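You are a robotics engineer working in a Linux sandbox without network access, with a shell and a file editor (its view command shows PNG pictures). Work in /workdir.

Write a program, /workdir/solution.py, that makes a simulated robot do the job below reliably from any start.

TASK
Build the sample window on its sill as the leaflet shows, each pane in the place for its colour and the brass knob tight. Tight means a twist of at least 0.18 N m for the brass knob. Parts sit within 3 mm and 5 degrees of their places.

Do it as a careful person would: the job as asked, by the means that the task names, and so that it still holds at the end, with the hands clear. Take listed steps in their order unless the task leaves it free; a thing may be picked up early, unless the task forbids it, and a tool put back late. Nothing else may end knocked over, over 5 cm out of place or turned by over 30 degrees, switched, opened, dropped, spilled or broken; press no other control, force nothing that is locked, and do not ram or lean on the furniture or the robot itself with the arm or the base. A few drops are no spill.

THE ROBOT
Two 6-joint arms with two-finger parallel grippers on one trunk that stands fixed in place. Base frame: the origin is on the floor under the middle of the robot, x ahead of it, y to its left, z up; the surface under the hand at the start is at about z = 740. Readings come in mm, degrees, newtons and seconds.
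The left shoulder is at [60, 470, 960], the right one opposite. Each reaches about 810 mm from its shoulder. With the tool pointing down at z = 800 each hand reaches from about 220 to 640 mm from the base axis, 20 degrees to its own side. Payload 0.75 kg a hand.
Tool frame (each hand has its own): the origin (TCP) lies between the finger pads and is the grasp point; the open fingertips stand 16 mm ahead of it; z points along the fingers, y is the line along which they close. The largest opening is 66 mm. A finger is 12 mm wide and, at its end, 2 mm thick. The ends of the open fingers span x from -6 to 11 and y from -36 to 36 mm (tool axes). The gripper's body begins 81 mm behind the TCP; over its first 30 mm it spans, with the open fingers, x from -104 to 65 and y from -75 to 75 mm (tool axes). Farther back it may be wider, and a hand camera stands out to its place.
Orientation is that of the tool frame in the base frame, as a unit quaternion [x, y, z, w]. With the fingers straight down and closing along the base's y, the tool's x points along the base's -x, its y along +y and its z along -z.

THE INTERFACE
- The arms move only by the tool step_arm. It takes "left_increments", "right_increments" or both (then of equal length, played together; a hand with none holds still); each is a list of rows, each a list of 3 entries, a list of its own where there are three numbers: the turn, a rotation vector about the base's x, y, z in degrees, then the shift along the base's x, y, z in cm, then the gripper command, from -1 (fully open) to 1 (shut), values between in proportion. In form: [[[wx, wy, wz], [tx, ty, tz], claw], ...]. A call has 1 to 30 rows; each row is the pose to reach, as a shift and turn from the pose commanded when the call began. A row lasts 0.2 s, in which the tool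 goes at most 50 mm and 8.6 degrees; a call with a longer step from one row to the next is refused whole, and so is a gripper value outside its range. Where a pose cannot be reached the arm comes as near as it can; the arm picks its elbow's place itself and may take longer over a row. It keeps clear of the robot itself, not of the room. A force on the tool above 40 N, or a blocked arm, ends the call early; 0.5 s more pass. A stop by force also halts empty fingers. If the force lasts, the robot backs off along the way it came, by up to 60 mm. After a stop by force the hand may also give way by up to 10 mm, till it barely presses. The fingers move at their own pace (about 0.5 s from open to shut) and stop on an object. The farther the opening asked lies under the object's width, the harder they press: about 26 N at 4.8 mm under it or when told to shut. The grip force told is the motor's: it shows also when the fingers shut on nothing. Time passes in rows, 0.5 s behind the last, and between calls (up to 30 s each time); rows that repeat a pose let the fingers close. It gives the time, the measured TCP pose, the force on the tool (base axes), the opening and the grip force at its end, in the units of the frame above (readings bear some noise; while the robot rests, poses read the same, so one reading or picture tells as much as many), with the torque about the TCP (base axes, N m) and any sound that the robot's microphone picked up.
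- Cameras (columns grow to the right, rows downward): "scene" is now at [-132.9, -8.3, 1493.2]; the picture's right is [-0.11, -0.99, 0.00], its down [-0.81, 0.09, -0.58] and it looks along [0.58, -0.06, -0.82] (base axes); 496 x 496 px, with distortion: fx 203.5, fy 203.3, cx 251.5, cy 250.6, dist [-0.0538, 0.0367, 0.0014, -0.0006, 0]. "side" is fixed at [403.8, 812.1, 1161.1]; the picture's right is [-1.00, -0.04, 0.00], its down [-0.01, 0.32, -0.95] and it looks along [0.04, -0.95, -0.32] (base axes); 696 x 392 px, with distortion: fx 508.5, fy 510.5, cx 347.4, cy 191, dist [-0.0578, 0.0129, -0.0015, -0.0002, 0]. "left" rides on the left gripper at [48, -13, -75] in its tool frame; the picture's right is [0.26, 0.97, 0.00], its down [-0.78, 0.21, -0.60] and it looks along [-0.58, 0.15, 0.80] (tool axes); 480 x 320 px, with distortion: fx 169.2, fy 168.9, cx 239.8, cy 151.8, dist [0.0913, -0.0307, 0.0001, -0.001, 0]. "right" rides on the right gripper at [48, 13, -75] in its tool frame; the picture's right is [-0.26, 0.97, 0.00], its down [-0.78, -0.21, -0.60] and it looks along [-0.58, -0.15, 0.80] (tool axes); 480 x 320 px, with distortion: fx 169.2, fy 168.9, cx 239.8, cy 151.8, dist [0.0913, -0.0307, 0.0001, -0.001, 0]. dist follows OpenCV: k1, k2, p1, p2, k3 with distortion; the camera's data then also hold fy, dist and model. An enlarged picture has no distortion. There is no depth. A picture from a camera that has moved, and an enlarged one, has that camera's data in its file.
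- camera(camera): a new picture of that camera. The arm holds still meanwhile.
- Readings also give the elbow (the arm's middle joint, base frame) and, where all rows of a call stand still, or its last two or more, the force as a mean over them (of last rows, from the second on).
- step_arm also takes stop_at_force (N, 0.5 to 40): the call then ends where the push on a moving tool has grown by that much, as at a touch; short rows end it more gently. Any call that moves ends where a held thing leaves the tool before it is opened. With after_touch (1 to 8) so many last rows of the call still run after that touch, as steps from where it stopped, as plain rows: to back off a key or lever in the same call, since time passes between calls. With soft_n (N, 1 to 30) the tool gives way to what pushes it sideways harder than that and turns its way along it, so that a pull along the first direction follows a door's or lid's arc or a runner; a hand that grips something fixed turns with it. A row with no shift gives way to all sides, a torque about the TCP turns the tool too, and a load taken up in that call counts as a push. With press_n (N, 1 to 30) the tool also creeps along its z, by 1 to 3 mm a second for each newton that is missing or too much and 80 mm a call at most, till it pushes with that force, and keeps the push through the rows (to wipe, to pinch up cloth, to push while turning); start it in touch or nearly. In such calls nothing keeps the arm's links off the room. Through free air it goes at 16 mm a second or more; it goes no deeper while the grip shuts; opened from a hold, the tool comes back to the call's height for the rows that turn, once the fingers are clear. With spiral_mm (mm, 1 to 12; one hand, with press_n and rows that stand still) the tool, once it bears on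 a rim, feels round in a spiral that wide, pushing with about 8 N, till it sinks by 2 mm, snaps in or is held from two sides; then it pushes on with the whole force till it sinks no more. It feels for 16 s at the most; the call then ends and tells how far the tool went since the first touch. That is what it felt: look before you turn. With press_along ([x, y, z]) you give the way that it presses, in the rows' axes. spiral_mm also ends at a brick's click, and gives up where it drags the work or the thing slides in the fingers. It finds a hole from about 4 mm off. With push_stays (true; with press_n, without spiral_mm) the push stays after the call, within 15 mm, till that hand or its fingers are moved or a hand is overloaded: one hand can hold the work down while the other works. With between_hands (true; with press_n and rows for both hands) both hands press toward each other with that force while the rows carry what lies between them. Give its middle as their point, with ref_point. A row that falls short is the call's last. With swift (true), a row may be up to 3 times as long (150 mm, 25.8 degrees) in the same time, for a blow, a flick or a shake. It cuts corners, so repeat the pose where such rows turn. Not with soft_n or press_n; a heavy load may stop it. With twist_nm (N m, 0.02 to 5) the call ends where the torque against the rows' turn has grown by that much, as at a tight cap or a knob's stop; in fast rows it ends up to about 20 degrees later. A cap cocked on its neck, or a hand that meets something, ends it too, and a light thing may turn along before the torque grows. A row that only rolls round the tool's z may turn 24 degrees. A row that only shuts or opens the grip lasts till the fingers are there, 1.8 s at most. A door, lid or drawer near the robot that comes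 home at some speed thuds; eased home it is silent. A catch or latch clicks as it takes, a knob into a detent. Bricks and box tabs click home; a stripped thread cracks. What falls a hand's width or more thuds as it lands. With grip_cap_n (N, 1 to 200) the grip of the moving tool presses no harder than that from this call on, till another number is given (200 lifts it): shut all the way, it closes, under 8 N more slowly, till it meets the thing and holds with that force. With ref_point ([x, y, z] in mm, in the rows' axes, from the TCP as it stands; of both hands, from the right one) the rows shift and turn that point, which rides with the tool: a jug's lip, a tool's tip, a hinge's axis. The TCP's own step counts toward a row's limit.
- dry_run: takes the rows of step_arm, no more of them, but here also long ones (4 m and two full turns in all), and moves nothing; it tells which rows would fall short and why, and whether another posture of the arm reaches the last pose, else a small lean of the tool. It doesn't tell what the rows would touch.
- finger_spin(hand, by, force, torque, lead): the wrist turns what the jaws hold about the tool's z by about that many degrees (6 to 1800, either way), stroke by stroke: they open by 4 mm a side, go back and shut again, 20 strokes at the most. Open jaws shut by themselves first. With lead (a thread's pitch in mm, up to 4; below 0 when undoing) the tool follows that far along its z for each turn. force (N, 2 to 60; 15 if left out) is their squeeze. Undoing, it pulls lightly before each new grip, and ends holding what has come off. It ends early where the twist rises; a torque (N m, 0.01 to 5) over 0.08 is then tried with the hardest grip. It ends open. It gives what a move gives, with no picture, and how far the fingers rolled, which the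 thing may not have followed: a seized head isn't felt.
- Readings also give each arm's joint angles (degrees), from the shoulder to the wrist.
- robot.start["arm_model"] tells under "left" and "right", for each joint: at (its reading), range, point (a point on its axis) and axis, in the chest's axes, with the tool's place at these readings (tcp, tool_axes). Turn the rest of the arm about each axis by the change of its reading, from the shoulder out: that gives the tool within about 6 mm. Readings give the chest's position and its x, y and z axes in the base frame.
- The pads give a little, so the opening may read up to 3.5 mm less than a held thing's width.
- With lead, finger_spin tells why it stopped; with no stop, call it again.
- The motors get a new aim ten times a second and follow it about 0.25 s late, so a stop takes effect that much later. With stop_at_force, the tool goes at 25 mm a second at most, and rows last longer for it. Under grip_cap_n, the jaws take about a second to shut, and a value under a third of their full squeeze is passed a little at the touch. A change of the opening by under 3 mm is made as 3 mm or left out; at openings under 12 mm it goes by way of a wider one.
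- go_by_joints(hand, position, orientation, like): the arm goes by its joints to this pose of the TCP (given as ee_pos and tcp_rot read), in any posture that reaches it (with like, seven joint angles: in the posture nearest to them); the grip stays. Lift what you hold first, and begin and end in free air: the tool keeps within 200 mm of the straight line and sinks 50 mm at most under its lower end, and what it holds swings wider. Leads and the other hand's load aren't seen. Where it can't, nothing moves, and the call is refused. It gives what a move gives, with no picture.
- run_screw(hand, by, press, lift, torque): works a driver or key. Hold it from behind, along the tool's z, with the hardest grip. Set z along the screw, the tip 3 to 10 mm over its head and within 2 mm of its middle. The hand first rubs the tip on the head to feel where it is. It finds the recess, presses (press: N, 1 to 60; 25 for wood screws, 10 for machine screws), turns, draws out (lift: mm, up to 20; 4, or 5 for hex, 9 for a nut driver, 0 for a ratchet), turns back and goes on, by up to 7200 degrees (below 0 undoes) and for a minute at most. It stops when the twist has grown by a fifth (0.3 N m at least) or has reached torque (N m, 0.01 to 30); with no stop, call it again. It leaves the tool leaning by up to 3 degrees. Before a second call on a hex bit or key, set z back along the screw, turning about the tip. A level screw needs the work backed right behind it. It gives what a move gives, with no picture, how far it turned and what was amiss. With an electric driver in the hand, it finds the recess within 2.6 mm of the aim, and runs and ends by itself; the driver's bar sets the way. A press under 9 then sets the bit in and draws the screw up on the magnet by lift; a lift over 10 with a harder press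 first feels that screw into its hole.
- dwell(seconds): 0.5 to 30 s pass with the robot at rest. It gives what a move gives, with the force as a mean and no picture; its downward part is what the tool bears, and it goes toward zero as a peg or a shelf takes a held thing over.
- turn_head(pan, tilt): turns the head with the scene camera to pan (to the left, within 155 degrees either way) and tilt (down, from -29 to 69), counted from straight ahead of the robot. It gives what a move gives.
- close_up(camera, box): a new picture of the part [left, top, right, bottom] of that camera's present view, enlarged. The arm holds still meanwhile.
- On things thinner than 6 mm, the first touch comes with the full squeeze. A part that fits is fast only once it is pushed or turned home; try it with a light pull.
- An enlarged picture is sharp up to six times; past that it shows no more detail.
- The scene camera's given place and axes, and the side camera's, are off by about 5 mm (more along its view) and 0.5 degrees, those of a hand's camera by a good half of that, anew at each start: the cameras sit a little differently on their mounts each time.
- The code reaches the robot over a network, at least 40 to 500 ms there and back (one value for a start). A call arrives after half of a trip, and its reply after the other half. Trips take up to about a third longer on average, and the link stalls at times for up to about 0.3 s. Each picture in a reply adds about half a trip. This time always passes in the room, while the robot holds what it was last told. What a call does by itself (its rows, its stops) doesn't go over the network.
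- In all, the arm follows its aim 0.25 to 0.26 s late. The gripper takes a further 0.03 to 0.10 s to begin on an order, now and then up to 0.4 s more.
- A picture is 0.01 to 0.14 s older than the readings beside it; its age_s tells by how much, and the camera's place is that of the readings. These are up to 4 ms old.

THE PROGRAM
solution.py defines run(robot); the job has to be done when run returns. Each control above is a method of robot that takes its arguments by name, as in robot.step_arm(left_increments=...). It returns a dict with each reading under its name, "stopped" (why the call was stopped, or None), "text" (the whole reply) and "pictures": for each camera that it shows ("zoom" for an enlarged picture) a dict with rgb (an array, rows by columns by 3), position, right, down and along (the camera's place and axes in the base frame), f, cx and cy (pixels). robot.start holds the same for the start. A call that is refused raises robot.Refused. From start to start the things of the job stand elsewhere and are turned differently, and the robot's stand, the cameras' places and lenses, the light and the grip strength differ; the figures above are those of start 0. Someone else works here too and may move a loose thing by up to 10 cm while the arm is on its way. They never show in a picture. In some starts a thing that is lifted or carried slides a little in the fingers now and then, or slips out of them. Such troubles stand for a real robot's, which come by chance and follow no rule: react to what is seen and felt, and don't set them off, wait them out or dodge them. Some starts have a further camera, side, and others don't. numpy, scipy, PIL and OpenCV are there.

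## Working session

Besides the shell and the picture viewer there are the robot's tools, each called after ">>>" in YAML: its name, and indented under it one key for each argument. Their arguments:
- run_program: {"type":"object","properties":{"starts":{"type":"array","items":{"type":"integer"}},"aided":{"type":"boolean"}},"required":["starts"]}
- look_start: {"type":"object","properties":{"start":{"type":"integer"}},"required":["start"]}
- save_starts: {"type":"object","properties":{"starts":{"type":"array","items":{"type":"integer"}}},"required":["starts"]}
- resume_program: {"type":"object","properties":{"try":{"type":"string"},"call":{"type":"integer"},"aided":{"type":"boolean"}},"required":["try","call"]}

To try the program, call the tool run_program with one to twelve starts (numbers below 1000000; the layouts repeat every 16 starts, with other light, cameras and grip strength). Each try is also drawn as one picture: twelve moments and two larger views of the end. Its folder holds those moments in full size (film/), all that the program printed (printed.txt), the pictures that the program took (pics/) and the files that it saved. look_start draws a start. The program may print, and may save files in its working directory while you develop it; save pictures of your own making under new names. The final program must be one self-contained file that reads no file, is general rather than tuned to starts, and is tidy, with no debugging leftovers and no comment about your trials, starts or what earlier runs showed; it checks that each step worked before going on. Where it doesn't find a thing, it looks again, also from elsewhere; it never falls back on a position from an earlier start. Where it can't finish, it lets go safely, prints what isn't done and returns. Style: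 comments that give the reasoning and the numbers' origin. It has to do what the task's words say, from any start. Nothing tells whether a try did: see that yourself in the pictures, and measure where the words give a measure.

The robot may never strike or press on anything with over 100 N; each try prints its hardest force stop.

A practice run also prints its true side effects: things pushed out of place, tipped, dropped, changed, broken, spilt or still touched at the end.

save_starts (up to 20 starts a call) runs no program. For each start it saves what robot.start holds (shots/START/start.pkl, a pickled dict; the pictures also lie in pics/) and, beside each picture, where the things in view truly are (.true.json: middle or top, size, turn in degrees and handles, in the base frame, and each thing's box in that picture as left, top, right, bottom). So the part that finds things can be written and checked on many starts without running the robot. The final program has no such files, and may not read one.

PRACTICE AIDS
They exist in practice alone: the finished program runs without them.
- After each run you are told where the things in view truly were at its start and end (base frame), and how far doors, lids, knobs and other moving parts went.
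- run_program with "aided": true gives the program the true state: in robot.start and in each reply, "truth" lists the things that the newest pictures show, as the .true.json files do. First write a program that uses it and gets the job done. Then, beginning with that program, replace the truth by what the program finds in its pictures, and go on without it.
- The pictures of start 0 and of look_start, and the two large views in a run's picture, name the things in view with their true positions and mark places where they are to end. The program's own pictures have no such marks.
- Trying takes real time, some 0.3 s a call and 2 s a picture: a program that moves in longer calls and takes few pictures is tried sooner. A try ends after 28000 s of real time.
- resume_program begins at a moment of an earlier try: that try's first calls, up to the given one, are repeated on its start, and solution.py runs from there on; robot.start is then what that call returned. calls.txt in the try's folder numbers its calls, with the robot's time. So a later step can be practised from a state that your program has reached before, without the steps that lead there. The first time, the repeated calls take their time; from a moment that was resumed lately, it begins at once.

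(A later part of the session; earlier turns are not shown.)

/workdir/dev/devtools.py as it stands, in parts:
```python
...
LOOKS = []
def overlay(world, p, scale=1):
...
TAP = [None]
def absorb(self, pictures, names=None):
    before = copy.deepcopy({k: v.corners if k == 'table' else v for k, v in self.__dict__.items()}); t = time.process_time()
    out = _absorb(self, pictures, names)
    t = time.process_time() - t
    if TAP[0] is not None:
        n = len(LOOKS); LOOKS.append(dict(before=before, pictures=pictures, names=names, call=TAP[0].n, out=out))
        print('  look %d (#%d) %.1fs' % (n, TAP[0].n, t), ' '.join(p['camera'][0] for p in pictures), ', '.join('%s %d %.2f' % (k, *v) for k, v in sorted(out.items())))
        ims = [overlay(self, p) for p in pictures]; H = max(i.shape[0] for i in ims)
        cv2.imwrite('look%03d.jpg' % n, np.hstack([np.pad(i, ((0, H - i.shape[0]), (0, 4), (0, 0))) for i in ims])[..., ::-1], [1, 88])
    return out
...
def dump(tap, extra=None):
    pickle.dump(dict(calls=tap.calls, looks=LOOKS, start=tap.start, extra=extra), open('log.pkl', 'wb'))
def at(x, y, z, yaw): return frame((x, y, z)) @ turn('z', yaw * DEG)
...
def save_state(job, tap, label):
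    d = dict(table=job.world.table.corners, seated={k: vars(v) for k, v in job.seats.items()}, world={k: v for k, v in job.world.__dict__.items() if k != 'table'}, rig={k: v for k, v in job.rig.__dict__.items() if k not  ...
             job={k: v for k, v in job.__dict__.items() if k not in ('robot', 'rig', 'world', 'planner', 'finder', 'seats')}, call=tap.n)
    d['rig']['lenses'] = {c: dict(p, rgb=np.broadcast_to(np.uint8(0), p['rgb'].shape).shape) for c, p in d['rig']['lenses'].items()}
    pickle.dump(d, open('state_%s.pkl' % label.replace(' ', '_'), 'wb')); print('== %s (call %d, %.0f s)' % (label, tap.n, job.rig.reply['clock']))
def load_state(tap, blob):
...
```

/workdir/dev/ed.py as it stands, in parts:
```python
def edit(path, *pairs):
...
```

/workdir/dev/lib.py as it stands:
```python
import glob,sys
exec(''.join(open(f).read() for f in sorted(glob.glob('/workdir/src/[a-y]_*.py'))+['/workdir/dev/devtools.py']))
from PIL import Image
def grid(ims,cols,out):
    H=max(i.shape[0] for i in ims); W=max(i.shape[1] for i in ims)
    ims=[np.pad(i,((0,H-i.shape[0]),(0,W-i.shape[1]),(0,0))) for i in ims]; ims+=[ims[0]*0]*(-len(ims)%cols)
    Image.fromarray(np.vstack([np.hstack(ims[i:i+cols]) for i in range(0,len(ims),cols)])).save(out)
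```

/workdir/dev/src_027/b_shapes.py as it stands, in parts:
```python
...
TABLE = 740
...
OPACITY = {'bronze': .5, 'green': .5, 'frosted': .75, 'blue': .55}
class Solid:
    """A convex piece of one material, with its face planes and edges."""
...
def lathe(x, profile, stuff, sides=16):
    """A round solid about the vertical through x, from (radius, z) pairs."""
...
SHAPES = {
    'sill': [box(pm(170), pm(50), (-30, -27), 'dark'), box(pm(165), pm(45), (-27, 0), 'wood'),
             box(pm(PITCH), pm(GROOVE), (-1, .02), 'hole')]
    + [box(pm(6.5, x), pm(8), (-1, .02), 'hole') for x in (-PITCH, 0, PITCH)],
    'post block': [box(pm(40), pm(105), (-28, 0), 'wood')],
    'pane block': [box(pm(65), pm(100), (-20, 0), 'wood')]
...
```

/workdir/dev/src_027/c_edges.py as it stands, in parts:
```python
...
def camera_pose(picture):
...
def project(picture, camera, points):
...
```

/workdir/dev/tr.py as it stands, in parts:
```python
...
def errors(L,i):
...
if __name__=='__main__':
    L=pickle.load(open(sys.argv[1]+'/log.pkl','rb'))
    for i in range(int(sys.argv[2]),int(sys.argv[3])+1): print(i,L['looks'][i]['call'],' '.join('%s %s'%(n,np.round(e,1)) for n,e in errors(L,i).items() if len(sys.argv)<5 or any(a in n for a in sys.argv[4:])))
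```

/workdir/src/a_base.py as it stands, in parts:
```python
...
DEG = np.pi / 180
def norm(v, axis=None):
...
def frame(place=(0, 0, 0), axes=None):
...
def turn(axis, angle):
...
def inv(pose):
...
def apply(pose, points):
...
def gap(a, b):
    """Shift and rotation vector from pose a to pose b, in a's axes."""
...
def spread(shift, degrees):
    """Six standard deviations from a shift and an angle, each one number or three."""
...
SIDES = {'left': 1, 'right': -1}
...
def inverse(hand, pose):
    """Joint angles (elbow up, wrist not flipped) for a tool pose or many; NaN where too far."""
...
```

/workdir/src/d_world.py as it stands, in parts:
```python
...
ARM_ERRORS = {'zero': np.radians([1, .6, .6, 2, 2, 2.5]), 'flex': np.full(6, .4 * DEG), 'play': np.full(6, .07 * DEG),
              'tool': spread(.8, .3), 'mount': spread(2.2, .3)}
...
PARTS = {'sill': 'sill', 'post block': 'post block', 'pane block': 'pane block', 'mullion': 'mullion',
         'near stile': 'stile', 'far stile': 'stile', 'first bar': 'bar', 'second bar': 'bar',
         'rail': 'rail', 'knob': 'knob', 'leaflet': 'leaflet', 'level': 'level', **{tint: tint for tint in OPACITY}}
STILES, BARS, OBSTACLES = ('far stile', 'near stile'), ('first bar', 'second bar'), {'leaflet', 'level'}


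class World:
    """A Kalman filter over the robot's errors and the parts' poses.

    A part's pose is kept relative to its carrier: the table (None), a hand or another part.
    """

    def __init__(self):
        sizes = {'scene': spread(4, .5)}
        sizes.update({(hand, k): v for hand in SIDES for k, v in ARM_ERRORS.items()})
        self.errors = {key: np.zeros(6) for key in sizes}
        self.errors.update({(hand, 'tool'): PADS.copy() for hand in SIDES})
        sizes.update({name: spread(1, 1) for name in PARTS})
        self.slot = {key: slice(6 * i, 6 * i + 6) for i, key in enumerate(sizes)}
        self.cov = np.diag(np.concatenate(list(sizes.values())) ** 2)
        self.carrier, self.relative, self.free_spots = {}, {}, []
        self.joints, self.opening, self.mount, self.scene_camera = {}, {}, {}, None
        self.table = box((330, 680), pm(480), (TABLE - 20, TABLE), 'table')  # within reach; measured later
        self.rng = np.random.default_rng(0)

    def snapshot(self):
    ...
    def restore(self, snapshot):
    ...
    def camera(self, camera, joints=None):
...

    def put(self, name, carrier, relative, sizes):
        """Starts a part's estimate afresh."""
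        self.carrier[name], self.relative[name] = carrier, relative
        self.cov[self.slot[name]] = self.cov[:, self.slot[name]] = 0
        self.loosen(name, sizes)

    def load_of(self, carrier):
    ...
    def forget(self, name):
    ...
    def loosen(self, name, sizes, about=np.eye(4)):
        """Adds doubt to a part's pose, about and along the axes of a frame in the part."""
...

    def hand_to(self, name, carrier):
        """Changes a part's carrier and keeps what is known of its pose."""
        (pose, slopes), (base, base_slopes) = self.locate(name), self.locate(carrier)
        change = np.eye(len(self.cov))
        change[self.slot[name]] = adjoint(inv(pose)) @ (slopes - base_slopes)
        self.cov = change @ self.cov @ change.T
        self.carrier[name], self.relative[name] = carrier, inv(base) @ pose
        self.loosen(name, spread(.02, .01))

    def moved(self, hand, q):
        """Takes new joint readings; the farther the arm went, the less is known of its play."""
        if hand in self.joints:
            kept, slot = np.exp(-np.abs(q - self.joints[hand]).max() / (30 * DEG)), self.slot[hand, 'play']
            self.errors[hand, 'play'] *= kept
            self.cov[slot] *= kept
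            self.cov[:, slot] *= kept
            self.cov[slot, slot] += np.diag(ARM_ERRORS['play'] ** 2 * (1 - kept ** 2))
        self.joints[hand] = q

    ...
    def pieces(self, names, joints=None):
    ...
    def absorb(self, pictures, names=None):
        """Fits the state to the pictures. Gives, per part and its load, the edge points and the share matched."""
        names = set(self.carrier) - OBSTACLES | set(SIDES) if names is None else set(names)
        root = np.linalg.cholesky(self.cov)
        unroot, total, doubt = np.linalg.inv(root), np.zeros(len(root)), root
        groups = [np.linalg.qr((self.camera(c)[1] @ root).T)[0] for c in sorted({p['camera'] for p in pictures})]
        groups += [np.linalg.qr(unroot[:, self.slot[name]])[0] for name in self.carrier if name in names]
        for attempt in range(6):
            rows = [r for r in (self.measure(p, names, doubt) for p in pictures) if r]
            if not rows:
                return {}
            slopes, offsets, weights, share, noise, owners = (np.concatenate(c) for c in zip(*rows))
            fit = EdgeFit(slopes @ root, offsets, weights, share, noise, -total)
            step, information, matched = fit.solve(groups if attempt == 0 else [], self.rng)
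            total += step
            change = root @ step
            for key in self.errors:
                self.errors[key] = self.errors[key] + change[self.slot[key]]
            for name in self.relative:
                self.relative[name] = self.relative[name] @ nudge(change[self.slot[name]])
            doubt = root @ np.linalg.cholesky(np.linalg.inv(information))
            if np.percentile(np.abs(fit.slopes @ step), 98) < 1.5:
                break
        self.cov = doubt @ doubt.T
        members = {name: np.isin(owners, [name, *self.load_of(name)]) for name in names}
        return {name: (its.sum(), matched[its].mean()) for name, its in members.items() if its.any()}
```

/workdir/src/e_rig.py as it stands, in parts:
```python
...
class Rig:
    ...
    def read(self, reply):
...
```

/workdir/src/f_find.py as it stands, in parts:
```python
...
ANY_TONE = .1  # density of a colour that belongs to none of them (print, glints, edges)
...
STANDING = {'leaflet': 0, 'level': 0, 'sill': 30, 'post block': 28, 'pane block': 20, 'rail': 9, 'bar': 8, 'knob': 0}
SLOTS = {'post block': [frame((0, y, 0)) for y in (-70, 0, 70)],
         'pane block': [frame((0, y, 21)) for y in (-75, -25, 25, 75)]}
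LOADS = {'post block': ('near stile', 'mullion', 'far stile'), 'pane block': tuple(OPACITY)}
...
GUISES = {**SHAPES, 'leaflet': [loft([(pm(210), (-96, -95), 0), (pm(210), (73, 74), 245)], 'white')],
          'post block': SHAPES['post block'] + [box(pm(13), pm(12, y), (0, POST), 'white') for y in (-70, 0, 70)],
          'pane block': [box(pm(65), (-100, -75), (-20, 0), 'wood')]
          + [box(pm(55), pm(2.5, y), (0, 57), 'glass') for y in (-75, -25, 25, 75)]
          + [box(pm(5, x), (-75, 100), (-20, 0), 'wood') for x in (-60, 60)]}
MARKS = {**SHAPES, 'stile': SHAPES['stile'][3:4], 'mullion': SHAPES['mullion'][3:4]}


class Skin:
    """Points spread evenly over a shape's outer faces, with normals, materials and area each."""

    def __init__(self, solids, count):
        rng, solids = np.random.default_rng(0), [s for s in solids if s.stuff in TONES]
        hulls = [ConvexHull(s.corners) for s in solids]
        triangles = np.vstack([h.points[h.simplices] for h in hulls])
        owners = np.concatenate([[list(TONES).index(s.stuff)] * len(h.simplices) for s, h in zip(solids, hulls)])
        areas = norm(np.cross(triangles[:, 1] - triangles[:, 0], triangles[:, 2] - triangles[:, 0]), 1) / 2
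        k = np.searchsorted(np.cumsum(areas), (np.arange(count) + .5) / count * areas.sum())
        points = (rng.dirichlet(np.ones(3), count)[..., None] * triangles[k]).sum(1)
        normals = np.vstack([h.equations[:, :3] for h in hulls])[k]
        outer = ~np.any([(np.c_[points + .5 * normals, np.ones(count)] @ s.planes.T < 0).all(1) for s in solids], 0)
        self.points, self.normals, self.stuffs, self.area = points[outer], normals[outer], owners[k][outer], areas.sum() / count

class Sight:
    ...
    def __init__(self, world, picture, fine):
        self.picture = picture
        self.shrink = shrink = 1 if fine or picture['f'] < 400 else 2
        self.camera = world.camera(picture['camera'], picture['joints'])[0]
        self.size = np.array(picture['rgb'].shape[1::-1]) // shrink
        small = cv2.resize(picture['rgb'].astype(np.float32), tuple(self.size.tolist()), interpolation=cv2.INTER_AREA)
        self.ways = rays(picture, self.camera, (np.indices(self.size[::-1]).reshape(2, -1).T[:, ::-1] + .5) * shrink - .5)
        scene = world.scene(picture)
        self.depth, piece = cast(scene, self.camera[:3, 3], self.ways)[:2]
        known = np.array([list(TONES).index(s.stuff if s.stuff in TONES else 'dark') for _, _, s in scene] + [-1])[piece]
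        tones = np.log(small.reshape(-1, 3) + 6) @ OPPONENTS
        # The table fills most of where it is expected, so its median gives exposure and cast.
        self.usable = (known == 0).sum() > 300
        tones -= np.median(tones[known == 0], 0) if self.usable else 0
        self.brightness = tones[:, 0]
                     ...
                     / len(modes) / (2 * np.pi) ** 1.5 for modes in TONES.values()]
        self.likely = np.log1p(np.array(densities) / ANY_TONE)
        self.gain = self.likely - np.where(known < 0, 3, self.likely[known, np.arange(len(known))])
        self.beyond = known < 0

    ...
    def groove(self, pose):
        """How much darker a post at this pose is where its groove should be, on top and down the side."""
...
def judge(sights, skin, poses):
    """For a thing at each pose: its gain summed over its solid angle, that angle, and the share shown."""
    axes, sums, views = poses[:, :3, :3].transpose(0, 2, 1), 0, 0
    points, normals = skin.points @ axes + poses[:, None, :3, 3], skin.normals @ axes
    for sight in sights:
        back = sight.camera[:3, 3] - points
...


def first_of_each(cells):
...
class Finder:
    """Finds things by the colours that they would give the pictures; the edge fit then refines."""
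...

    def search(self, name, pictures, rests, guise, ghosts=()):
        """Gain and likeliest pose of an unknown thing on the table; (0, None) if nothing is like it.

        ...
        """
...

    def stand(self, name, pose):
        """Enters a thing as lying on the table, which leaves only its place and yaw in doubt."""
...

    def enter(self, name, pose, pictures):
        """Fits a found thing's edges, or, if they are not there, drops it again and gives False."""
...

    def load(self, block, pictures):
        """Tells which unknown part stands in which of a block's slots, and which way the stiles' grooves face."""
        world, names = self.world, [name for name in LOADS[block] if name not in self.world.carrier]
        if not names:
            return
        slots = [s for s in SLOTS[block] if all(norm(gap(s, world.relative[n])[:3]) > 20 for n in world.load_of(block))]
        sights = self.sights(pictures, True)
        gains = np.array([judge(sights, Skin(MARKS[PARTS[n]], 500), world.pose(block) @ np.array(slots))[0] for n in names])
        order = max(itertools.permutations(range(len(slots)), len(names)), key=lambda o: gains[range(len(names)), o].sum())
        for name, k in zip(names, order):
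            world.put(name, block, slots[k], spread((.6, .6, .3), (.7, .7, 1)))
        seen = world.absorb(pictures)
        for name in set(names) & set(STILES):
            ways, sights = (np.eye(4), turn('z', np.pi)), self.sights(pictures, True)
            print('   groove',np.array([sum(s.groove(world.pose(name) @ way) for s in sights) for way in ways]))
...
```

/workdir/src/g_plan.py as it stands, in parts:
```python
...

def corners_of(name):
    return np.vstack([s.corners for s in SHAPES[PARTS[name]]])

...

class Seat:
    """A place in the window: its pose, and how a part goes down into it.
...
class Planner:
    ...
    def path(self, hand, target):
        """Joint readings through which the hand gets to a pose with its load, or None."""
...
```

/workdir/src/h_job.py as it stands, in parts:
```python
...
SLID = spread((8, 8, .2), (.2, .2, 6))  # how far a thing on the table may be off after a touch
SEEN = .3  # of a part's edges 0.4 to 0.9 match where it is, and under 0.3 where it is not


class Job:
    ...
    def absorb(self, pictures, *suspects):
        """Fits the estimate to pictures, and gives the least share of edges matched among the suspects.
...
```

```bash
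cd /workdir; cp -r src dev/src_029; cat > /tmp/e1.py <<'P'
exec(open('dev/ed.py').read())
edit('d_world.py',
("""        self.carrier, self.relative, self.free_spots = {}, {}, []
""","""        self.carrier, self.relative, self.free_spots = {}, {}, []
        self.unsure = set()  # fallen parts that have been seen only from afar
"""),
("def put(self, name, carrier, relative, sizes):","def put(self, name, carrier, relative, sizes, about=np.eye(4)):"),
("        self.loosen(name, sizes)\n","        self.loosen(name, sizes, about)\n"),
("""        groups += [np.linalg.qr(unroot[:, self.slot[name]])[0] for name in self.carrier if name in names]
""","""        keys = [(hand, 'mount') for hand in SIDES if hand in names] + [name for name in self.carrier if name in names]
        groups += [np.linalg.qr(unroot[:, self.slot[key]])[0] for key in keys]
"""),
(("    def hand_to(","    def moved("),""),
("""OBSTACLES = ('far stile', 'near stile'), ('first bar', 'second bar'), {'leaflet', 'level'}
""","""OBSTACLES = ('far stile', 'near stile'), ('first bar', 'second bar'), {'leaflet', 'level'}
SEEN = .3  # of a part's edges 0.4 to 0.9 match where it is, and under 0.3 where it is not


def corners_of(name):
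    return np.vstack([s.corners for s in SHAPES[PARTS[name]]])


def middle_of(name):
    solids = SHAPES[PARTS[name]]
    return np.average([s.middle for s in solids], 0, [s.half.prod() for s in solids])
"""))
edit('g_plan.py',(("def corners_of(name):","class Seat:"),""))
edit('h_job.py',("SEEN = .3  # of a part's edges 0.4 to 0.9 match where it is, and under 0.3 where it is not\n",""))

edit('f_find.py',
("""MARKS = {**SHAPES, 'stile': SHAPES['stile'][3:4], 'mullion': SHAPES['mullion'][3:4]}
""","""MARKS = {**SHAPES, 'stile': SHAPES['stile'][3:4], 'mullion': SHAPES['mullion'][3:4]}


def turns(axis, *degrees):
    return [turn(axis, angle * DEG) for angle in degrees]


# The sides on which a fallen part may lie, and the turns of it that only its edges tell apart.
FALLS = {'knob': turns('y', 0, 90, -90, 180), 'bar': turns('x', 0, 90), 'rail': turns('x', 0, 90),
         'stile': turns('y', 90, -90), 'mullion': turns('y', 90, -90), **{tint: turns('x', 90, 45, -45) for tint in OPACITY}}
SPINS = {'stile': turns('z', 0, 90, 180, 270), 'mullion': turns('z', 0, 90), 'rail': turns('x', 0, 180)}


def lying(name, side):
    \"\"\"The pose in which a part, turned onto this side, lies on z = 0 with its middle over the origin.\"\"\"
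    return frame(-np.r_[apply(side, middle_of(name))[:2], apply(side, corners_of(name))[:, 2].min()]) @ side
"""),
("        self.likely = np.log1p(np.array(densities) / ANY_TONE)\n","        self.likely = np.log1p(np.array(densities, np.float32) / ANY_TONE)\n"),
("""    axes, sums, views = poses[:, :3, :3].transpose(0, 2, 1), 0, 0
""","""    if len(poses) > 500:
        return np.hstack([judge(sights, skin, poses[k:k + 500]) for k in range(0, len(poses), 500)])
    axes, sums, views = poses[:, :3, :3].transpose(0, 2, 1), 0, 0
"""),
(("    def search(self","    def stand(self"),'''    def relief(self):
        """A map, in 2 mm cells, of the height of the table and of what stands on it."""
        heights = np.full((600, 900), TABLE, np.float32)
        names = [n for n, carrier in self.world.carrier.items() if carrier not in SIDES and n != 'leaflet']
        for corners in sorted((apply(pose, s.corners) for _, pose, s in self.world.pieces(names)), key=lambda c: c[:, 2].max()):
            cells = np.round(corners[:, 1::-1] / 2 + (450, 0)).astype(np.int32)
            cv2.fillConvexPoly(heights, cv2.convexHull(cells), float(corners[:, 2].max()))
        return ndimage.grey_erosion(heights, 3)

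    def search(self, name, pictures, rests, guise, ghosts=(), fallen=False):
        """(gain, pose) of an unknown thing for each rest in which something is like it, the best first.

        rests: the ways that it may lie, each within a quarter turn; guise: its (pose, solid) pieces;
        ghosts: poses at which it only seemed to be; fallen: it may lie or lean on other things.
        """
        rng, sights, solids = self.world.rng, self.sights(pictures), [Solid(apply(p, s.corners), s.stuff) for p, s in guise]
        rough, fine, found, table = Skin(solids, 150), Skin(solids, 700), [], self.world.table
        stuff, relief = np.bincount(rough.stuffs).argmax(), self.relief()
        outline = np.vstack([rough.points] + [s.corners for s in solids])

        def poses(states, rest):
            """A state is a place on the table, a yaw, and two angles of lean."""
            out = np.tile(np.eye(4), (len(states), 1, 1))
            out[:, :3, :3] = Rotation.from_euler('ZYX', states[:, 2:]).as_matrix()
            out[:, :2, 3], out[:, 2, 3] = states[:, :2], TABLE
            out = out @ rest
            if fallen:
                points = outline @ out[:, :3, :3].transpose(0, 2, 1) + out[:, None, :3, 3]
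                cells = np.clip(points[..., :2] / 2 + (.5, 450.5), 0, np.subtract(relief.shape, 1)).astype(int)
                out[:, 2, 3] += (relief[cells[..., 0], cells[..., 1]] - points[..., 2]).max(1)
            return out

        # The leaflet's white margin would pass for a bar, so the obstacles' feet are shunned as well.
        shunned = [(pose, s.half[:2] + 35 * (not fallen)) for _, pose, s in self.world.pieces(OBSTACLES & set(self.world.carrier))]
        shunned += [(pose, 40) for pose in ghosts]

        def allowed(states):
            places = np.c_[states[:, :2], np.full(len(states), TABLE)]
            good = (np.abs(places - table.middle)[:, :2] < table.half[:2] + 5).all(1)
            for pose, half in shunned:
                good &= (np.abs(apply(inv(pose), places)[:, :2]) > half).any(1)
            return states[good]

        for rest in rests:
            points = apply(rest, rough.points[rough.stuffs == stuff])
            length, height = np.ptp(points, axis=0).max(), TABLE + points[:, 2].mean()
            hints = np.vstack([np.zeros((0, 3))] + [s.hints(stuff, height + up) for s in sights for up in (0, 25)[:1 + fallen]])
            hints = rng.permutation(allowed(hints[:, :2]))
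            hints = hints[first_of_each(hints // (length / 20 + 3))][:500]
            if not len(hints):
                continue
            # The knob never leans, and its yaw matters only when it lies on its side.
            turning, leaning = name != 'knob' or abs(rest[2, 2]) < .5, fallen and name != 'knob'
            wobble = np.r_[1, 1, max(.6 * DEG, 2 / length) * np.array([turning, leaning, leaning])]
            states = np.array([(*p, yaw * DEG, 0, 0) for p in hints for yaw in (range(-85, 90, 10) if turning else [0])])
            for size in np.repeat((12, 8, 5, 3, 2, 1.5, 1, 0), 1 + 2 * leaning):
                states = states[np.argsort(-judge(sights, rough if size > 4 else fine, poses(states, rest))[0])]
                best = states[first_of_each(states / (1, 1, DEG, DEG, DEG) // (2 * size + .1))[:30]]
                states = allowed(np.vstack([best, np.repeat(best, 10, 0) + rng.normal(size=(10 * len(best), 5)) * size * wobble]))
            gain, angle, share = judge(sights, fine, poses(best[:1], rest))[:, 0]
            print('   search', name, round(gain / (angle + 1e-9), 1), round(share, 2))
            # Things in plain view gain 3 to 6 a pixel, and show a quarter of their skin.
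            if gain > 1.8 * angle and share > .08:
                found.append((gain, poses(best[:1], rest)[0]))
        return sorted(found, key=lambda f: -f[0])

    def find(self, names, pictures):
        """Enters in the estimate those of these unknown things that the pictures show standing.

        The one that explains most goes first, so that no small thing is seen in a large one.
        """
        gains, ghosts = {name: np.inf for name in names if PARTS[name] in STANDING}, {name: [] for name in names}
        while gains:
            name = max(gains, key=gains.get)
            # Half a turn changes no thing's look, so its own y is taken to point away from the robot.
            rests = [frame((0, 0, STANDING[PARTS[name]])) @ turn('z', -np.pi / 2)]
            found = self.search(name, pictures, rests, [(np.eye(4), s) for s in GUISES[PARTS[name]]], ghosts[name])
            gains[name], pose = found[0] if found else (0, None)
            if pose is None or gains[name] == max(gains.values()):
                ghosts[name].append(pose)
                if pose is None or self.enter(name, pose, pictures) or len(ghosts[name]) > 2:
                    del gains[name]

    def lock_on(self, hand, looks):
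        """Fits an arm's errors, still degrees wide, to its first looks (lists of pictures).

        The fingers are fitted to all looks at once, as a dark background misleads in a single one.
        The first look may lock on wrong edges too. Then under 0.55 of all edges match, else over
        0.6, so the fit is begun from each look in turn.
        """
        world, now, results = self.world, self.world.joints[hand], []
        print('   fingers', world.absorb(sum(looks, []), [hand]), world.errors[hand, 'tool'])
        before = world.snapshot()
        for first in range(len(looks)):
            world.restore(before)
            shares = []
            for pictures in looks[first:] + looks[:first]:
                world.moved(hand, pictures[0]['joints'][hand])
                seen = world.absorb(pictures, set(world.carrier) - OBSTACLES).values()
                shares.append(sum(count * share for count, share in seen) / max(1, sum(count for count, _ in seen)))
            world.moved(hand, now)
            results.append((np.mean(shares), world.snapshot()))
            print('   lock', hand, np.array(shares))
            if min(shares) > .58 and np.mean(shares) > .67:
                break
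        world.restore(max(results, key=lambda r: r[0])[1])

    def reconsider(self, name, pictures, guesses, favour=1.1):
        """Tries other poses of a part against pictures, and enters the best unless the present one is.

        A guess is the arguments of World.put. Gives the winner's edge points and share matched.
        """
        world, before, results = self.world, self.world.snapshot(), []
        for guess in [None] * (name in world.carrier) + guesses:
            if guess:
                world.put(name, *guess)
            count, share = world.absorb(pictures).get(name, (0, 0))
            merit = np.sqrt(count) * (share - SEEN - .05) * (1 if guess else favour)
            results.append((merit, count, share, guess and (guess[0], world.relative[name], *guess[2:])))
            world.restore(before)
        print('   reconsider', name, ' '.join('%.1f(%d %.2f)' % r[:3] for r in results))
        _, count, share, guess = max(results, key=lambda r: r[0], default=(0, 0, 0, None))
        if guess:
            world.put(name, *guess)
        return count, share

    def lies(self, name, pictures):
        """Guesses at a fallen part: on each of its sides, where its colours fit best."""
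        world, before, kind = self.world, self.world.snapshot(), PARTS[name]
        if name in world.carrier:
            world.forget(name)
        found = self.search(name, pictures, [lying(name, side) for side in FALLS[kind]],
                            [(np.eye(4), s) for s in SHAPES[kind]], fallen=True)
        world.restore(before)
        return [(None, pose @ spin, spread(2.5, 3), frame(middle_of(name)))
                for gain, pose in found if gain > .7 * found[0][0] for spin in SPINS.get(kind, [np.eye(4)])]

    def recover(self, names, pictures):
        """Enters those of these lost things that the pictures show, however they lie."""
        self.find([name for name in names if PARTS[name] not in FALLS], pictures)
        for name in names:
            if name not in self.world.carrier and PARTS[name] in FALLS:
                if self.reconsider(name, pictures, self.lies(name, pictures))[1] > SEEN:
                    self.world.unsure.add(name)
                    self.world.absorb(pictures)
                elif name in self.world.carrier:
                    self.world.forget(name)

    def stayed(self, name, pictures):
        """Fits the estimate to pictures, and tells whether a thing on the table is where it was.

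        Its colours may show it elsewhere; then the place where more of its edges match is kept.
        """
        world, was = self.world, self.world.pose(name)
        if name in world.unsure and any(p['camera'] in SIDES for p in pictures):
            world.unsure.remove(name)
            self.reconsider(name, pictures, self.lies(name, pictures), 1)
        before, here = world.snapshot(), world.pose(name)
        count, share = world.absorb(pictures).get(name, (0, 0))
        kept = world.snapshot()
        guise = [(inv(world.pose(name)) @ pose, s) for _, pose, s in world.pieces([name, *world.load_of(name)])]
        world.forget(name)
        found = self.search(name, pictures, [frame((0, 0, here[2, 3] - TABLE), here[:3, :3])], guise)
        if not found and count > 10 and share < .45:
            if name == 'sill' or name in LOADS:  # too large to be lost, so merely hidden
                world.restore(before)
            return False
        for _, pose in found:
            world.restore(before)
            self.stand(name, pose)
            if world.absorb(pictures).get(name, (0, 0))[1] > max(share + .06, .45):
                print('   MOVED', name, share, gap(was, world.pose(name)) / spread(1, 1))
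                kept = world.snapshot()
        world.restore(kept)
        return norm(gap(was, world.pose(name)) / spread(8, 10 if name == 'knob' else 6)) < 1

'''),
(("    def load(self",None),'''    def load(self, block, pictures):
        """Tells which part stands in which of a block's slots, and which way the stiles' grooves face."""
        world, names, slots, sights = self.world, LOADS[block], SLOTS[block], self.sights(pictures, True)
        gains = np.array([judge(sights, Skin(MARKS[PARTS[n]], 500), world.pose(block) @ np.array(slots))[0] for n in names])
        order = max(itertools.permutations(range(len(slots))), key=lambda o: gains[range(len(names)), o].sum())
        for name, k in zip(names, order):
            world.put(name, block, slots[k], spread((.6, .6, .3), (.7, .7, 1)))
        world.absorb(pictures)
        sights = self.sights(pictures, True)
        for name in set(names) & set(STILES):
            print('   groove',np.array([sum(s.groove(world.pose(name) @ way) for s in sights) for way in turns('z', 0, 180)]))
            way = max(turns('z', 0, 180), key=lambda way: sum(s.groove(world.pose(name) @ way) for s in sights))
            world.put(name, block, world.relative[name] @ way, spread((.6, .6, .3), (.7, .7, 1)))
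'''))
P
python3 /tmp/e1.py; grep -n "hand_to" src/* dev/*.py | head; python3 - <<'P'
s=open('/workdir/dev/devtools.py').read()
s=s.replace("n = len(LOOKS); LOOKS.append(dict(before=before, pictures=pictures, names=names, call=TAP[0].n, out=out))",
"n = len(LOOKS); LOOKS.append(0)\n        with open('looks.pkl', 'ab') as f: pickle.dump(dict(before=before, pictures=[dict(p, rgb=cv2.imencode('.png', p['rgb'], [16, 1])[1]) if not p.get('_seen') else p['_seen'] for p in pictures], names=names, call=TAP[0].n, out=out), f)\n        for k, p in enumerate(pictures): p.setdefault('_seen', (n, k))")
s=s.replace("pickle.dump(dict(calls=tap.calls, looks=LOOKS, start=tap.start, extra=extra), open('log.pkl', 'wb'))","pickle.dump(dict(calls=tap.calls, start=tap.start, extra=extra), open('log.pkl', 'wb'))")
s=s.replace("    pickle.dump(d, open('state_%s.pkl'","    dump(tap); pickle.dump(d, open('state_%s.pkl'")
s=s.replace("ims = [overlay(self, p) for p in pictures];","ims = [overlay(self, p) for p in pictures[:4]];")
s+='''
def load_log(d):
    L = pickle.load(open(d + '/log.pkl', 'rb'))
    if 'looks' not in L:
        L['looks'] = looks = []
        with open(d + '/looks.pkl', 'rb') as f:
            while f.peek(1):
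                k = pickle.load(f); k['pictures'] = [looks[p[0]]['pictures'][p[1]] if isinstance(p, tuple) else dict(p, rgb=cv2.imdecode(p['rgb'], 1)) for p in k['pictures']]; looks.append(k)
    return L
'''
open('/workdir/dev/devtools.py','w').write(s)
P
sed -i "s/L=pickle.load(open(sys.argv\[1\]+'\/log.pkl','rb'))/L=load_log(sys.argv[1])/" dev/tr.py; cat dev/locktest.py; cat runs/029_start58/pics/744_zoom.json | head -c 600; ls runs/029_start58/pics | sed -n '/^74[0-9]/p'
```

```text
dev/t_k.py:22:            rig.grip(hand, 38, 3); w.hand_to(name, 'mullion'); h = off()[2]; t = heading()
dev/t_k.py:24:            rig.reach(hand, tool(h, a), [(0, 0, PAD)], 1.2); rig.grip(hand, 0, 4); w.put(name, 'mullion', frame((0, 0, 165 + h)), spread(.5, .1)); w.hand_to(name, hand)
dev/t_k2.py:22:            rig.grip(hand, 38, 3); w.hand_to(name, 'mullion'); h = off()[2]; t = heading()
dev/t_k2.py:24:            rig.reach(hand, tool(h, a), [(0, 0, PAD)], 1.2); rig.grip(hand, 0, 4); w.put(name, 'mullion', frame((0, 0, 165 + h)), spread(.5, .1)); w.hand_to(name, hand)
dev/t_k3.py:22:            rig.grip(hand, 38, 3); w.hand_to(name, 'mullion'); h = off()[2]; t = heading()
dev/t_k3.py:24:            rig.reach(hand, tool(h, a), [(0, 0, PAD)], 1.2); rig.grip(hand, 0, 4); w.put(name, 'mullion', frame((0, 0, 165 + h)), spread(.5, .1)); w.hand_to(name, hand)
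dev/t_k4.py:22:            rig.grip(hand, 38, 3); w.hand_to(name, 'mullion'); h = off()[2]; t = heading()
dev/t_k4.py:24:            rig.reach(hand, tool(h, a), [(0, 0, PAD)], 1.2); rig.grip(hand, 0, 4); w.put(name, 'mullion', frame((0, 0, 165 + h)), spread(.5, .1)); w.hand_to(name, hand)
__name__='x'; exec(open('/workdir/dev/tr.py').read())
for d in sys.argv[1:]:
    L=pickle.load(open(d+'/log.pkl','rb')); looks=[l for l in L['looks'] if l['call']<=50 and l['pictures'][0]['camera']!='scene']
    seen=set(); looks=[l for l in looks if l['call'] not in seen and not seen.add(l['call'])]
    w=world_of(looks[0]); F=Finder(w); print(d); t=time.time()
    for h in SIDES:
        ls=[[p for p in l['pictures'] if p['camera']==h] for l in looks]; ls=[x for x in ls if x]
        F.lock_on(h,ls); e=L['looks'][-1]['before']['errors']
        print('      zero',w.errors[h,'zero']/DEG,'end',e[h,'zero']/DEG,'%.0fs'%(time.time()-t),flush=True)
{"position": [302.2, 14.4, 891.0], "right": [0.9979, -0.0535, -0.0365], "down": [-0.04, -0.9525, 0.302], "along": [-0.0509, -0.3, -0.9526], "f": 240.8, "cx": 211.4, "cy": 93.9, "age_s": 0.028}742_zoom.json
742_zoom.png
743_zoom.json
743_zoom.png
744_zoom.json
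744_zoom.png
746_zoom.json
746_zoom.png
747_zoom.json
747_zoom.png
748_zoom.json
748_zoom.png
749_zoom.json
749_zoom.png
```

```bash
cd /workdir; cat > dev/pics.py <<'P'
__name__='x'; exec(open('/workdir/dev/tr.py').read())
import json
def state_world(d,label):
    s=pickle.load(open('%s/state_%s.pkl'%(d,label),'rb')); w=World(); w.__dict__.update(s['world']); w.table=Solid(s['table'],'table'); return w
def raw(d,n):
    p=json.load(open('%s/pics/%03d_zoom.json'%(d,n))); p['rgb']=np.array(Image.open('%s/pics/%03d_zoom.png'%(d,n)).convert('RGB')); return p
def pics(d,w,ns,hand,opening):
    ps=[raw(d,n) for n in ns]
    for p in ps:
        p['camera']='scene' if p['rgb'].shape[0]>400 else hand
        if p['camera']==hand: w.moved(hand,inverse(hand,camera_pose(p)@inv(w.mount[hand]))); w.opening[hand]=opening
    return [dict(p,joints=dict(w.joints),opening=dict(w.opening)) for p in ps]
P
cat > /tmp/t1.py <<'P'
exec(open('/workdir/dev/pics.py').read())
for st in 48,59,44:
    d='runs/029_start%d'%st; w=state_world(d,'01'); w0=World(); hand='right'
    for k in ARM_ERRORS:
        s=w.slot[hand,k]; w.errors[hand,k]=w0.errors[hand,k].copy(); w.cov[s]=0; w.cov[:,s]=0; w.cov[s,s]=w0.cov[s,s]
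    ns=sorted(int(os.path.basename(f)[:3]) for f in glob.glob(d+'/pics/0[0-4]*_zoom.json')); ns=[n for n in ns if 27<n<=46]; 
    groups=[]
    for n in ns:
        if groups and n==groups[-1][-1]+1: groups[-1].append(n)
        else: groups.append([n])
    print(groups)
    looks=[pics(d,w,g,hand,66) for g in groups]
    Finder(w).lock_on(hand,looks); print([w.absorb(l).get(hand) for l in looks], w.errors[hand,'tool'], w.errors[hand,'mount'])
P
python3 /tmp/t1.py
```

```text
[[28, 29], [32, 33, 34], [40, 41], [43], [45]]Traceback (most recent call last):
  File "/tmp/t1.py", line 13, in <module>
    Finder(w).lock_on(hand,looks); print([w.absorb(l).get(hand) for l in looks], w.errors[hand,'tool'], w.errors[hand,'mount'])
    ~~~~~~~~~~~~~~~~~^^^^^^^^^^^^
  File "<string>", line 1112, in lock_on
  File "<string>", line 2204, in absorb
  File "<string>", line 644, in absorb
  File "<string>", line 644, in <genexpr>
  File "<string>", line 623, in measure
  File "<string>", line 356, in visible_edges
  File "<string>", line 342, in edge_points
ValueError: cannot convert float NaN to integer
```

```bash
cd /workdir; cat > /tmp/t2.py <<'P'
exec(open('/workdir/dev/pics.py').read())
d='runs/029_start58'; w=state_world(d,'17'); F=Finder(w); ims=[]
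for ns in (742,743,744),(747,748,749):
    ps=pics(d,w,ns,'right',43.4); w.unsure.add('knob'); t=time.time()
    print(F.stayed('knob',ps), w.pose('knob')[:3,2:].T, time.time()-t)
    for k in range(3): w.loosen('knob',spread(2,5)); print(w.absorb(ps)['knob'],w.pose('knob')[:3,2:].T)
    ims.append(overlay(w,ps[2],2)[40:520,220:720])
grid(ims,2,'/tmp/a.png')
P
python3 /tmp/t2.py
```

```text
   search knob 2.7 0.04
   search knob 3.4 0.05
   search knob 3.9 0.04
   search knob 4.7 0.02
   reconsider knob -0.5(5 0.10)
   search knob 2.8 0.05
True [[   0.     -0.      1.  ]
 [ 288.11 -263.99  740.4 ]] 4.530004262924194
(np.int64(5), np.float64(0.37189207446676364)) [[   0.     -0.03    1.  ]
 [ 288.08 -264.86  741.92]]
(np.int64(2), np.float64(0.4923106547276662)) [[  -0.02   -0.03    1.  ]
 [ 287.43 -264.98  742.26]]
(np.int64(2), np.float64(0.7342363937025467)) [[  -0.09   -0.04    1.  ]
 [ 285.73 -265.06  742.73]]
   search knob 3.0 0.26
   search knob 3.1 0.26
   search knob 3.3 0.27
   search knob 3.2 0.27
   reconsider knob 0.9(31 0.51) 0.7(25 0.49) 0.8(31 0.49) 0.7(32 0.48) 0.7(29 0.48)
   search knob 3.0 0.26
True [[  -0.07   -0.09    0.99]
 [ 288.61 -262.59  743.34]] 6.250532865524292
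(np.int64(27), np.float64(0.47717436637071936)) [[  -0.     -0.06    1.  ]
 [ 288.37 -262.37  742.52]]
(np.int64(27), np.float64(0.5268420151724355)) [[   0.1    -0.07    0.99]
 [ 287.18 -262.79  741.99]]
(np.int64(28), np.float64(0.4997422592530972)) [[   0.14   -0.08    0.99]
 [ 286.44 -262.86  741.54]]
```

View /tmp/a.png

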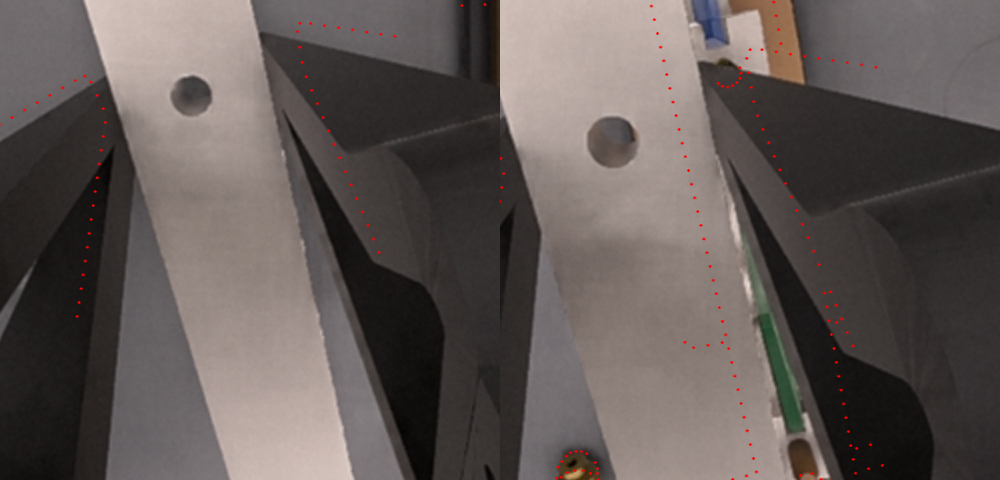

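```bash
cd /workdir; python3 - <<'P'
import json,glob,os
for d,a,b in(('58',790,850),('48',20,75),('59',20,75)):
    print(d,end=': ')
    for f in sorted(glob.glob('runs/029_start%s/pics/*_zoom.json'%d)):
        n=int(os.path.basename(f).split('_')[0])
        if a<=n<=b: j=json.load(open(f)); print(n,[round(x) for x in j['position'][:2]] if j['position'][2]<1400 else 's',end='; ')
    print()
P
```

```text
58: 790 [218, -208]; 793 s; 794 [226, -212]; 795 [226, -212]; 799 s; 800 [234, -214]; 801 [234, -214]; 804 s; 805 s; 806 [348, -50]; 807 [348, -50]; 810 [369, -50]; 811 s; 812 s; 813 [369, -50]; 814 [369, -50]; 816 [368, -50]; 817 s; 818 s; 819 [368, -50]; 820 [368, -50]; 822 [368, -50]; 824 [370, -50]; 826 [369, -51]; 828 [368, -50]; 830 s; 831 s; 832 [369, -49]; 833 [369, -49]; 835 s; 836 s; 837 [369, -49]; 838 [369, -49]; 840 s; 841 s; 842 [370, -48]; 843 [370, -48]; 845 [367, -52]; 847 [367, -52]; 849 [367, -52]; 
48: 20 [256, 294]; 23 [289, 307]; 24 [289, 307]; 28 [524, 199]; 29 [524, 199]; 32 [463, 28]; 33 [463, 28]; 34 [284, -508]; 40 [402, -364]; 41 [402, -364]; 43 [258, -297]; 45 [258, -297]; 48 [290, -307]; 49 [290, -307]; 53 [522, -198]; 54 [522, -198]; 57 [463, -27]; 58 [463, -27]; 66 s; 67 [578, 307]; 68 [578, 307]; 72 s; 73 [582, 294]; 74 [582, 294]; 
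59: 20 [256, 298]; 23 [291, 305]; 24 [291, 305]; 28 [525, 198]; 29 [525, 199]; 32 [463, 28]; 33 [463, 28]; 34 [286, -508]; 40 [404, -366]; 41 [404, -366]; 43 [257, -296]; 44 [257, -296]; 48 [292, -306]; 49 [292, -306]; 53 [525, -198]; 54 [525, -198]; 57 [463, -28]; 58 [463, -28]; 65 s; 66 [544, 280]; 67 [544, 280]; 71 s; 72 s; 73 s; 
```

```bash
cd /workdir; sed -i 's/if 27<n<=46/if 33<n<=58/; s/n==groups\[-1\]\[-1\]+1/n<=groups[-1][-1]+2/' /tmp/t1.py; python3 /tmp/t1.py; ls runs/029_start58/pics | grep "^7[89].*png" | tr '\n' ' '; sed -i 's/(742,743,744),(747,748,749)/(788,789,790),(793,794,795)/' /tmp/t2.py; python3 /tmp/t2.py
```

```text
[[34], [40, 41, 43, 45], [48, 49]]
   fingers {'right': (np.int64(207), np.float64(0.8775943571899532))} [ 2.6   0.27 -1.44  0.   -0.   -0.  ]
   lock right [0.84 0.57 0.71]
   lock right [0.57 0.72 0.82]
   lock right [0.73 0.86 0.57]
[(np.int64(39), np.float64(0.8978136086192031)), (np.int64(123), np.float64(0.8975033458716204)), (np.int64(41), np.float64(0.9414626489976478))] [ 3.14 -0.51 -1.5   0.   -0.   -0.  ] [-3.53 -1.68 -2.02  0.   -0.    0.  ]
[[34], [40, 41, 43, 44], [48, 49]]
   fingers {'right': (np.int64(213), np.float64(0.838944151880875))} [ 3.08 -0.37 -1.26  0.   -0.01 -0.  ]
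   lock right [0.85 0.65 0.7 ]
[(np.int64(35), np.float64(0.9094458152347725)), (np.int64(124), np.float64(0.8981137739158551)), (np.int64(38), np.float64(0.9533655050098169))] [ 3.12 -0.35 -1.06 -0.   -0.01 -0.  ] [ 2.2   0.4  -1.52 -0.    0.01  0.01]
[[34], [40, 41, 43, 44], [47, 48]]
   fingers {'right': (np.int64(213), np.float64(0.8720382838650937))} [ 2.85  0.06 -1.48  0.   -0.   -0.  ]
   lock right [0.9  0.56 0.74]
   lock right [0.57 0.74 0.9 ]
   lock right [0.78 0.89 0.56]
[(np.int64(37), np.float64(0.8682576698239909)), (np.int64(132), np.float64(0.8829364601641658)), (np.int64(41), np.float64(0.946295644954235))] [ 2.54  0.97 -2.17  0.   -0.   -0.  ] [ 0.45 -0.14 -1.25  0.   -0.   -0.  ]
780_zoom.png 783_zoom.png 784_zoom.png 785_zoom.png 788_zoom.png 789_zoom.png 790_zoom.png 793_zoom.png 794_zoom.png 795_zoom.png 799_zoom.png    search knob 3.3 0.24
   search knob 4.2 0.22
   search knob 4.2 0.23
   search knob 4.0 0.26
   reconsider knob -0.5(122 0.31) 1.5(167 0.47) 0.3(163 0.38) 0.9(166 0.42) -0.1(114 0.35)
   search knob 4.2 0.24
False [[   0.04   -1.     -0.01]
 [ 288.12 -252.16  751.99]] 5.750428199768066
(np.int64(169), np.float64(0.4258229304877508)) [[   0.03   -1.     -0.01]
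 [ 288.59 -252.25  751.46]]
(np.int64(164), np.float64(0.41556469410855)) [[   0.04   -1.     -0.01]
 [ 288.29 -252.23  751.77]]
(np.int64(169), np.float64(0.4214339294547564)) [[   0.03   -1.     -0.01]
 [ 288.66 -252.21  751.43]]
   search knob 3.5 0.24
   search knob 4.2 0.23
   search knob 4.2 0.23
   search knob 4.0 0.25
   reconsider knob 1.3(169 0.45) 0.8(164 0.41) 0.9(165 0.42) 0.9(118 0.43) -0.0(126 0.35)
   search knob 4.2 0.24
True [[   0.03   -1.     -0.01]
 [ 288.61 -252.11  751.69]] 4.936340808868408
(np.int64(167), np.float64(0.40165540281076273)) [[   0.02   -1.     -0.01]
 [ 288.6  -252.08  751.93]]
(np.int64(166), np.float64(0.4014752903357218)) [[   0.03   -1.     -0.01]
 [ 288.61 -252.09  751.87]]
(np.int64(166), np.float64(0.40381584555607913)) [[   0.03   -1.     -0.01]
 [ 288.62 -252.08  751.87]]
```

View /tmp/a.png

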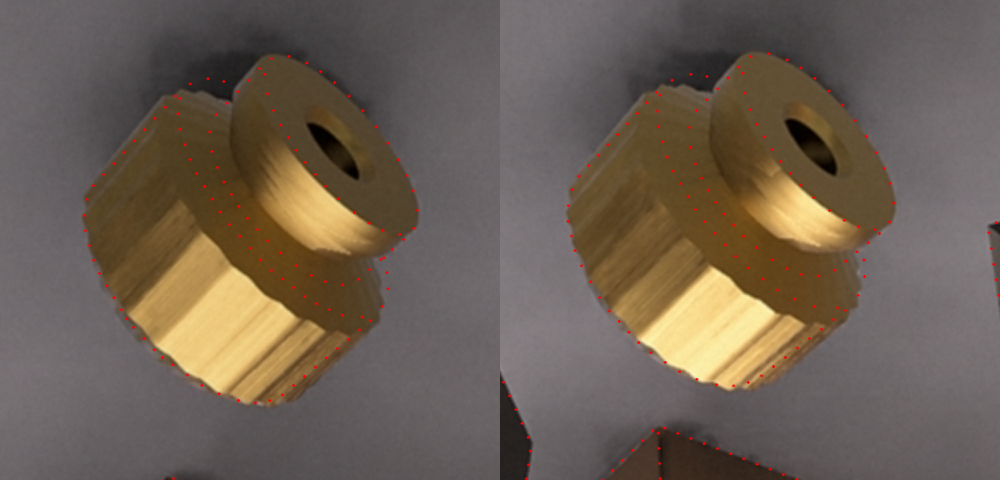

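```bash
cd /workdir; cat > /tmp/t3.py <<'P'
exec(open('/workdir/dev/pics.py').read())
from scipy.optimize import least_squares
d='runs/029_start58'; w=state_world(d,'17'); F=Finder(w); ims=[]
def shape(a):
    return [lathe(0,[(a[0],0),(a[0],a[1]),(a[0]-1.2,a[1]+1.2)],'brass'), lathe(0,[(7,a[2]),(13.7,a[3]),(13.7,a[4]),(a[5],a[6])],'brass'), lathe(0,[(3.3,-.02),(3.3,1)],'dark',8)]
SHAPES['knob']=shape([10,3.2,5.5,10.5,21.6,10.8,23.5])
ps=pics(d,w,(793,794,795),'right',43.4); w.unsure.add('knob'); F.stayed('knob',ps)
for k in range(3): w.loosen('knob',spread(1,3)); print(w.absorb(ps)['knob'],w.pose('knob')[:3,2:].T)
p=ps[2]; cam=w.camera('right',p['joints'])[0]; S=4
im=cv2.resize(p['rgb'],None,fx=S,fy=S,interpolation=cv2.INTER_CUBIC); im=(255*(im/255.)**.7).astype(np.uint8); raw_=im.copy()
a=np.linspace(0,2*np.pi,90)
for r,z,c in (10,0,(255,0,0)),(3.1,1,(255,0,0)),(10,3.2,(0,255,0)),(13.7,10.5,(0,0,255)),(13.7,21.6,(255,0,255)):
    for u in project(p,cam,apply(w.pose('knob'),np.c_[r*np.cos(a),r*np.sin(a),0*a+z])): cv2.circle(im,tuple(np.round((u+.5)*S-.5).astype(int).tolist()),2,c,-1)
grid([im[130:900,520:1300],raw_[130:900,520:1300]],2,'/tmp/a.png')
P
python3 /tmp/t3.py
```

```text
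   search knob 3.9 0.27
   search knob 4.2 0.25
   search knob 4.2 0.22
   search knob 3.7 0.27
   reconsider knob -0.6(131 0.29) -0.7(152 0.30) -0.3(136 0.33) 2.1(171 0.51) -0.8(163 0.29)
   search knob 4.2 0.24
(np.int64(171), np.float64(0.5065854104660764)) [[   0.05   -1.     -0.02]
 [ 288.12 -251.99  752.4 ]]
(np.int64(171), np.float64(0.5142421749518145)) [[   0.05   -1.     -0.02]
 [ 288.2  -251.96  752.31]]
(np.int64(172), np.float64(0.5275286958726765)) [[   0.05   -1.     -0.02]
 [ 288.26 -251.9   752.3 ]]
```

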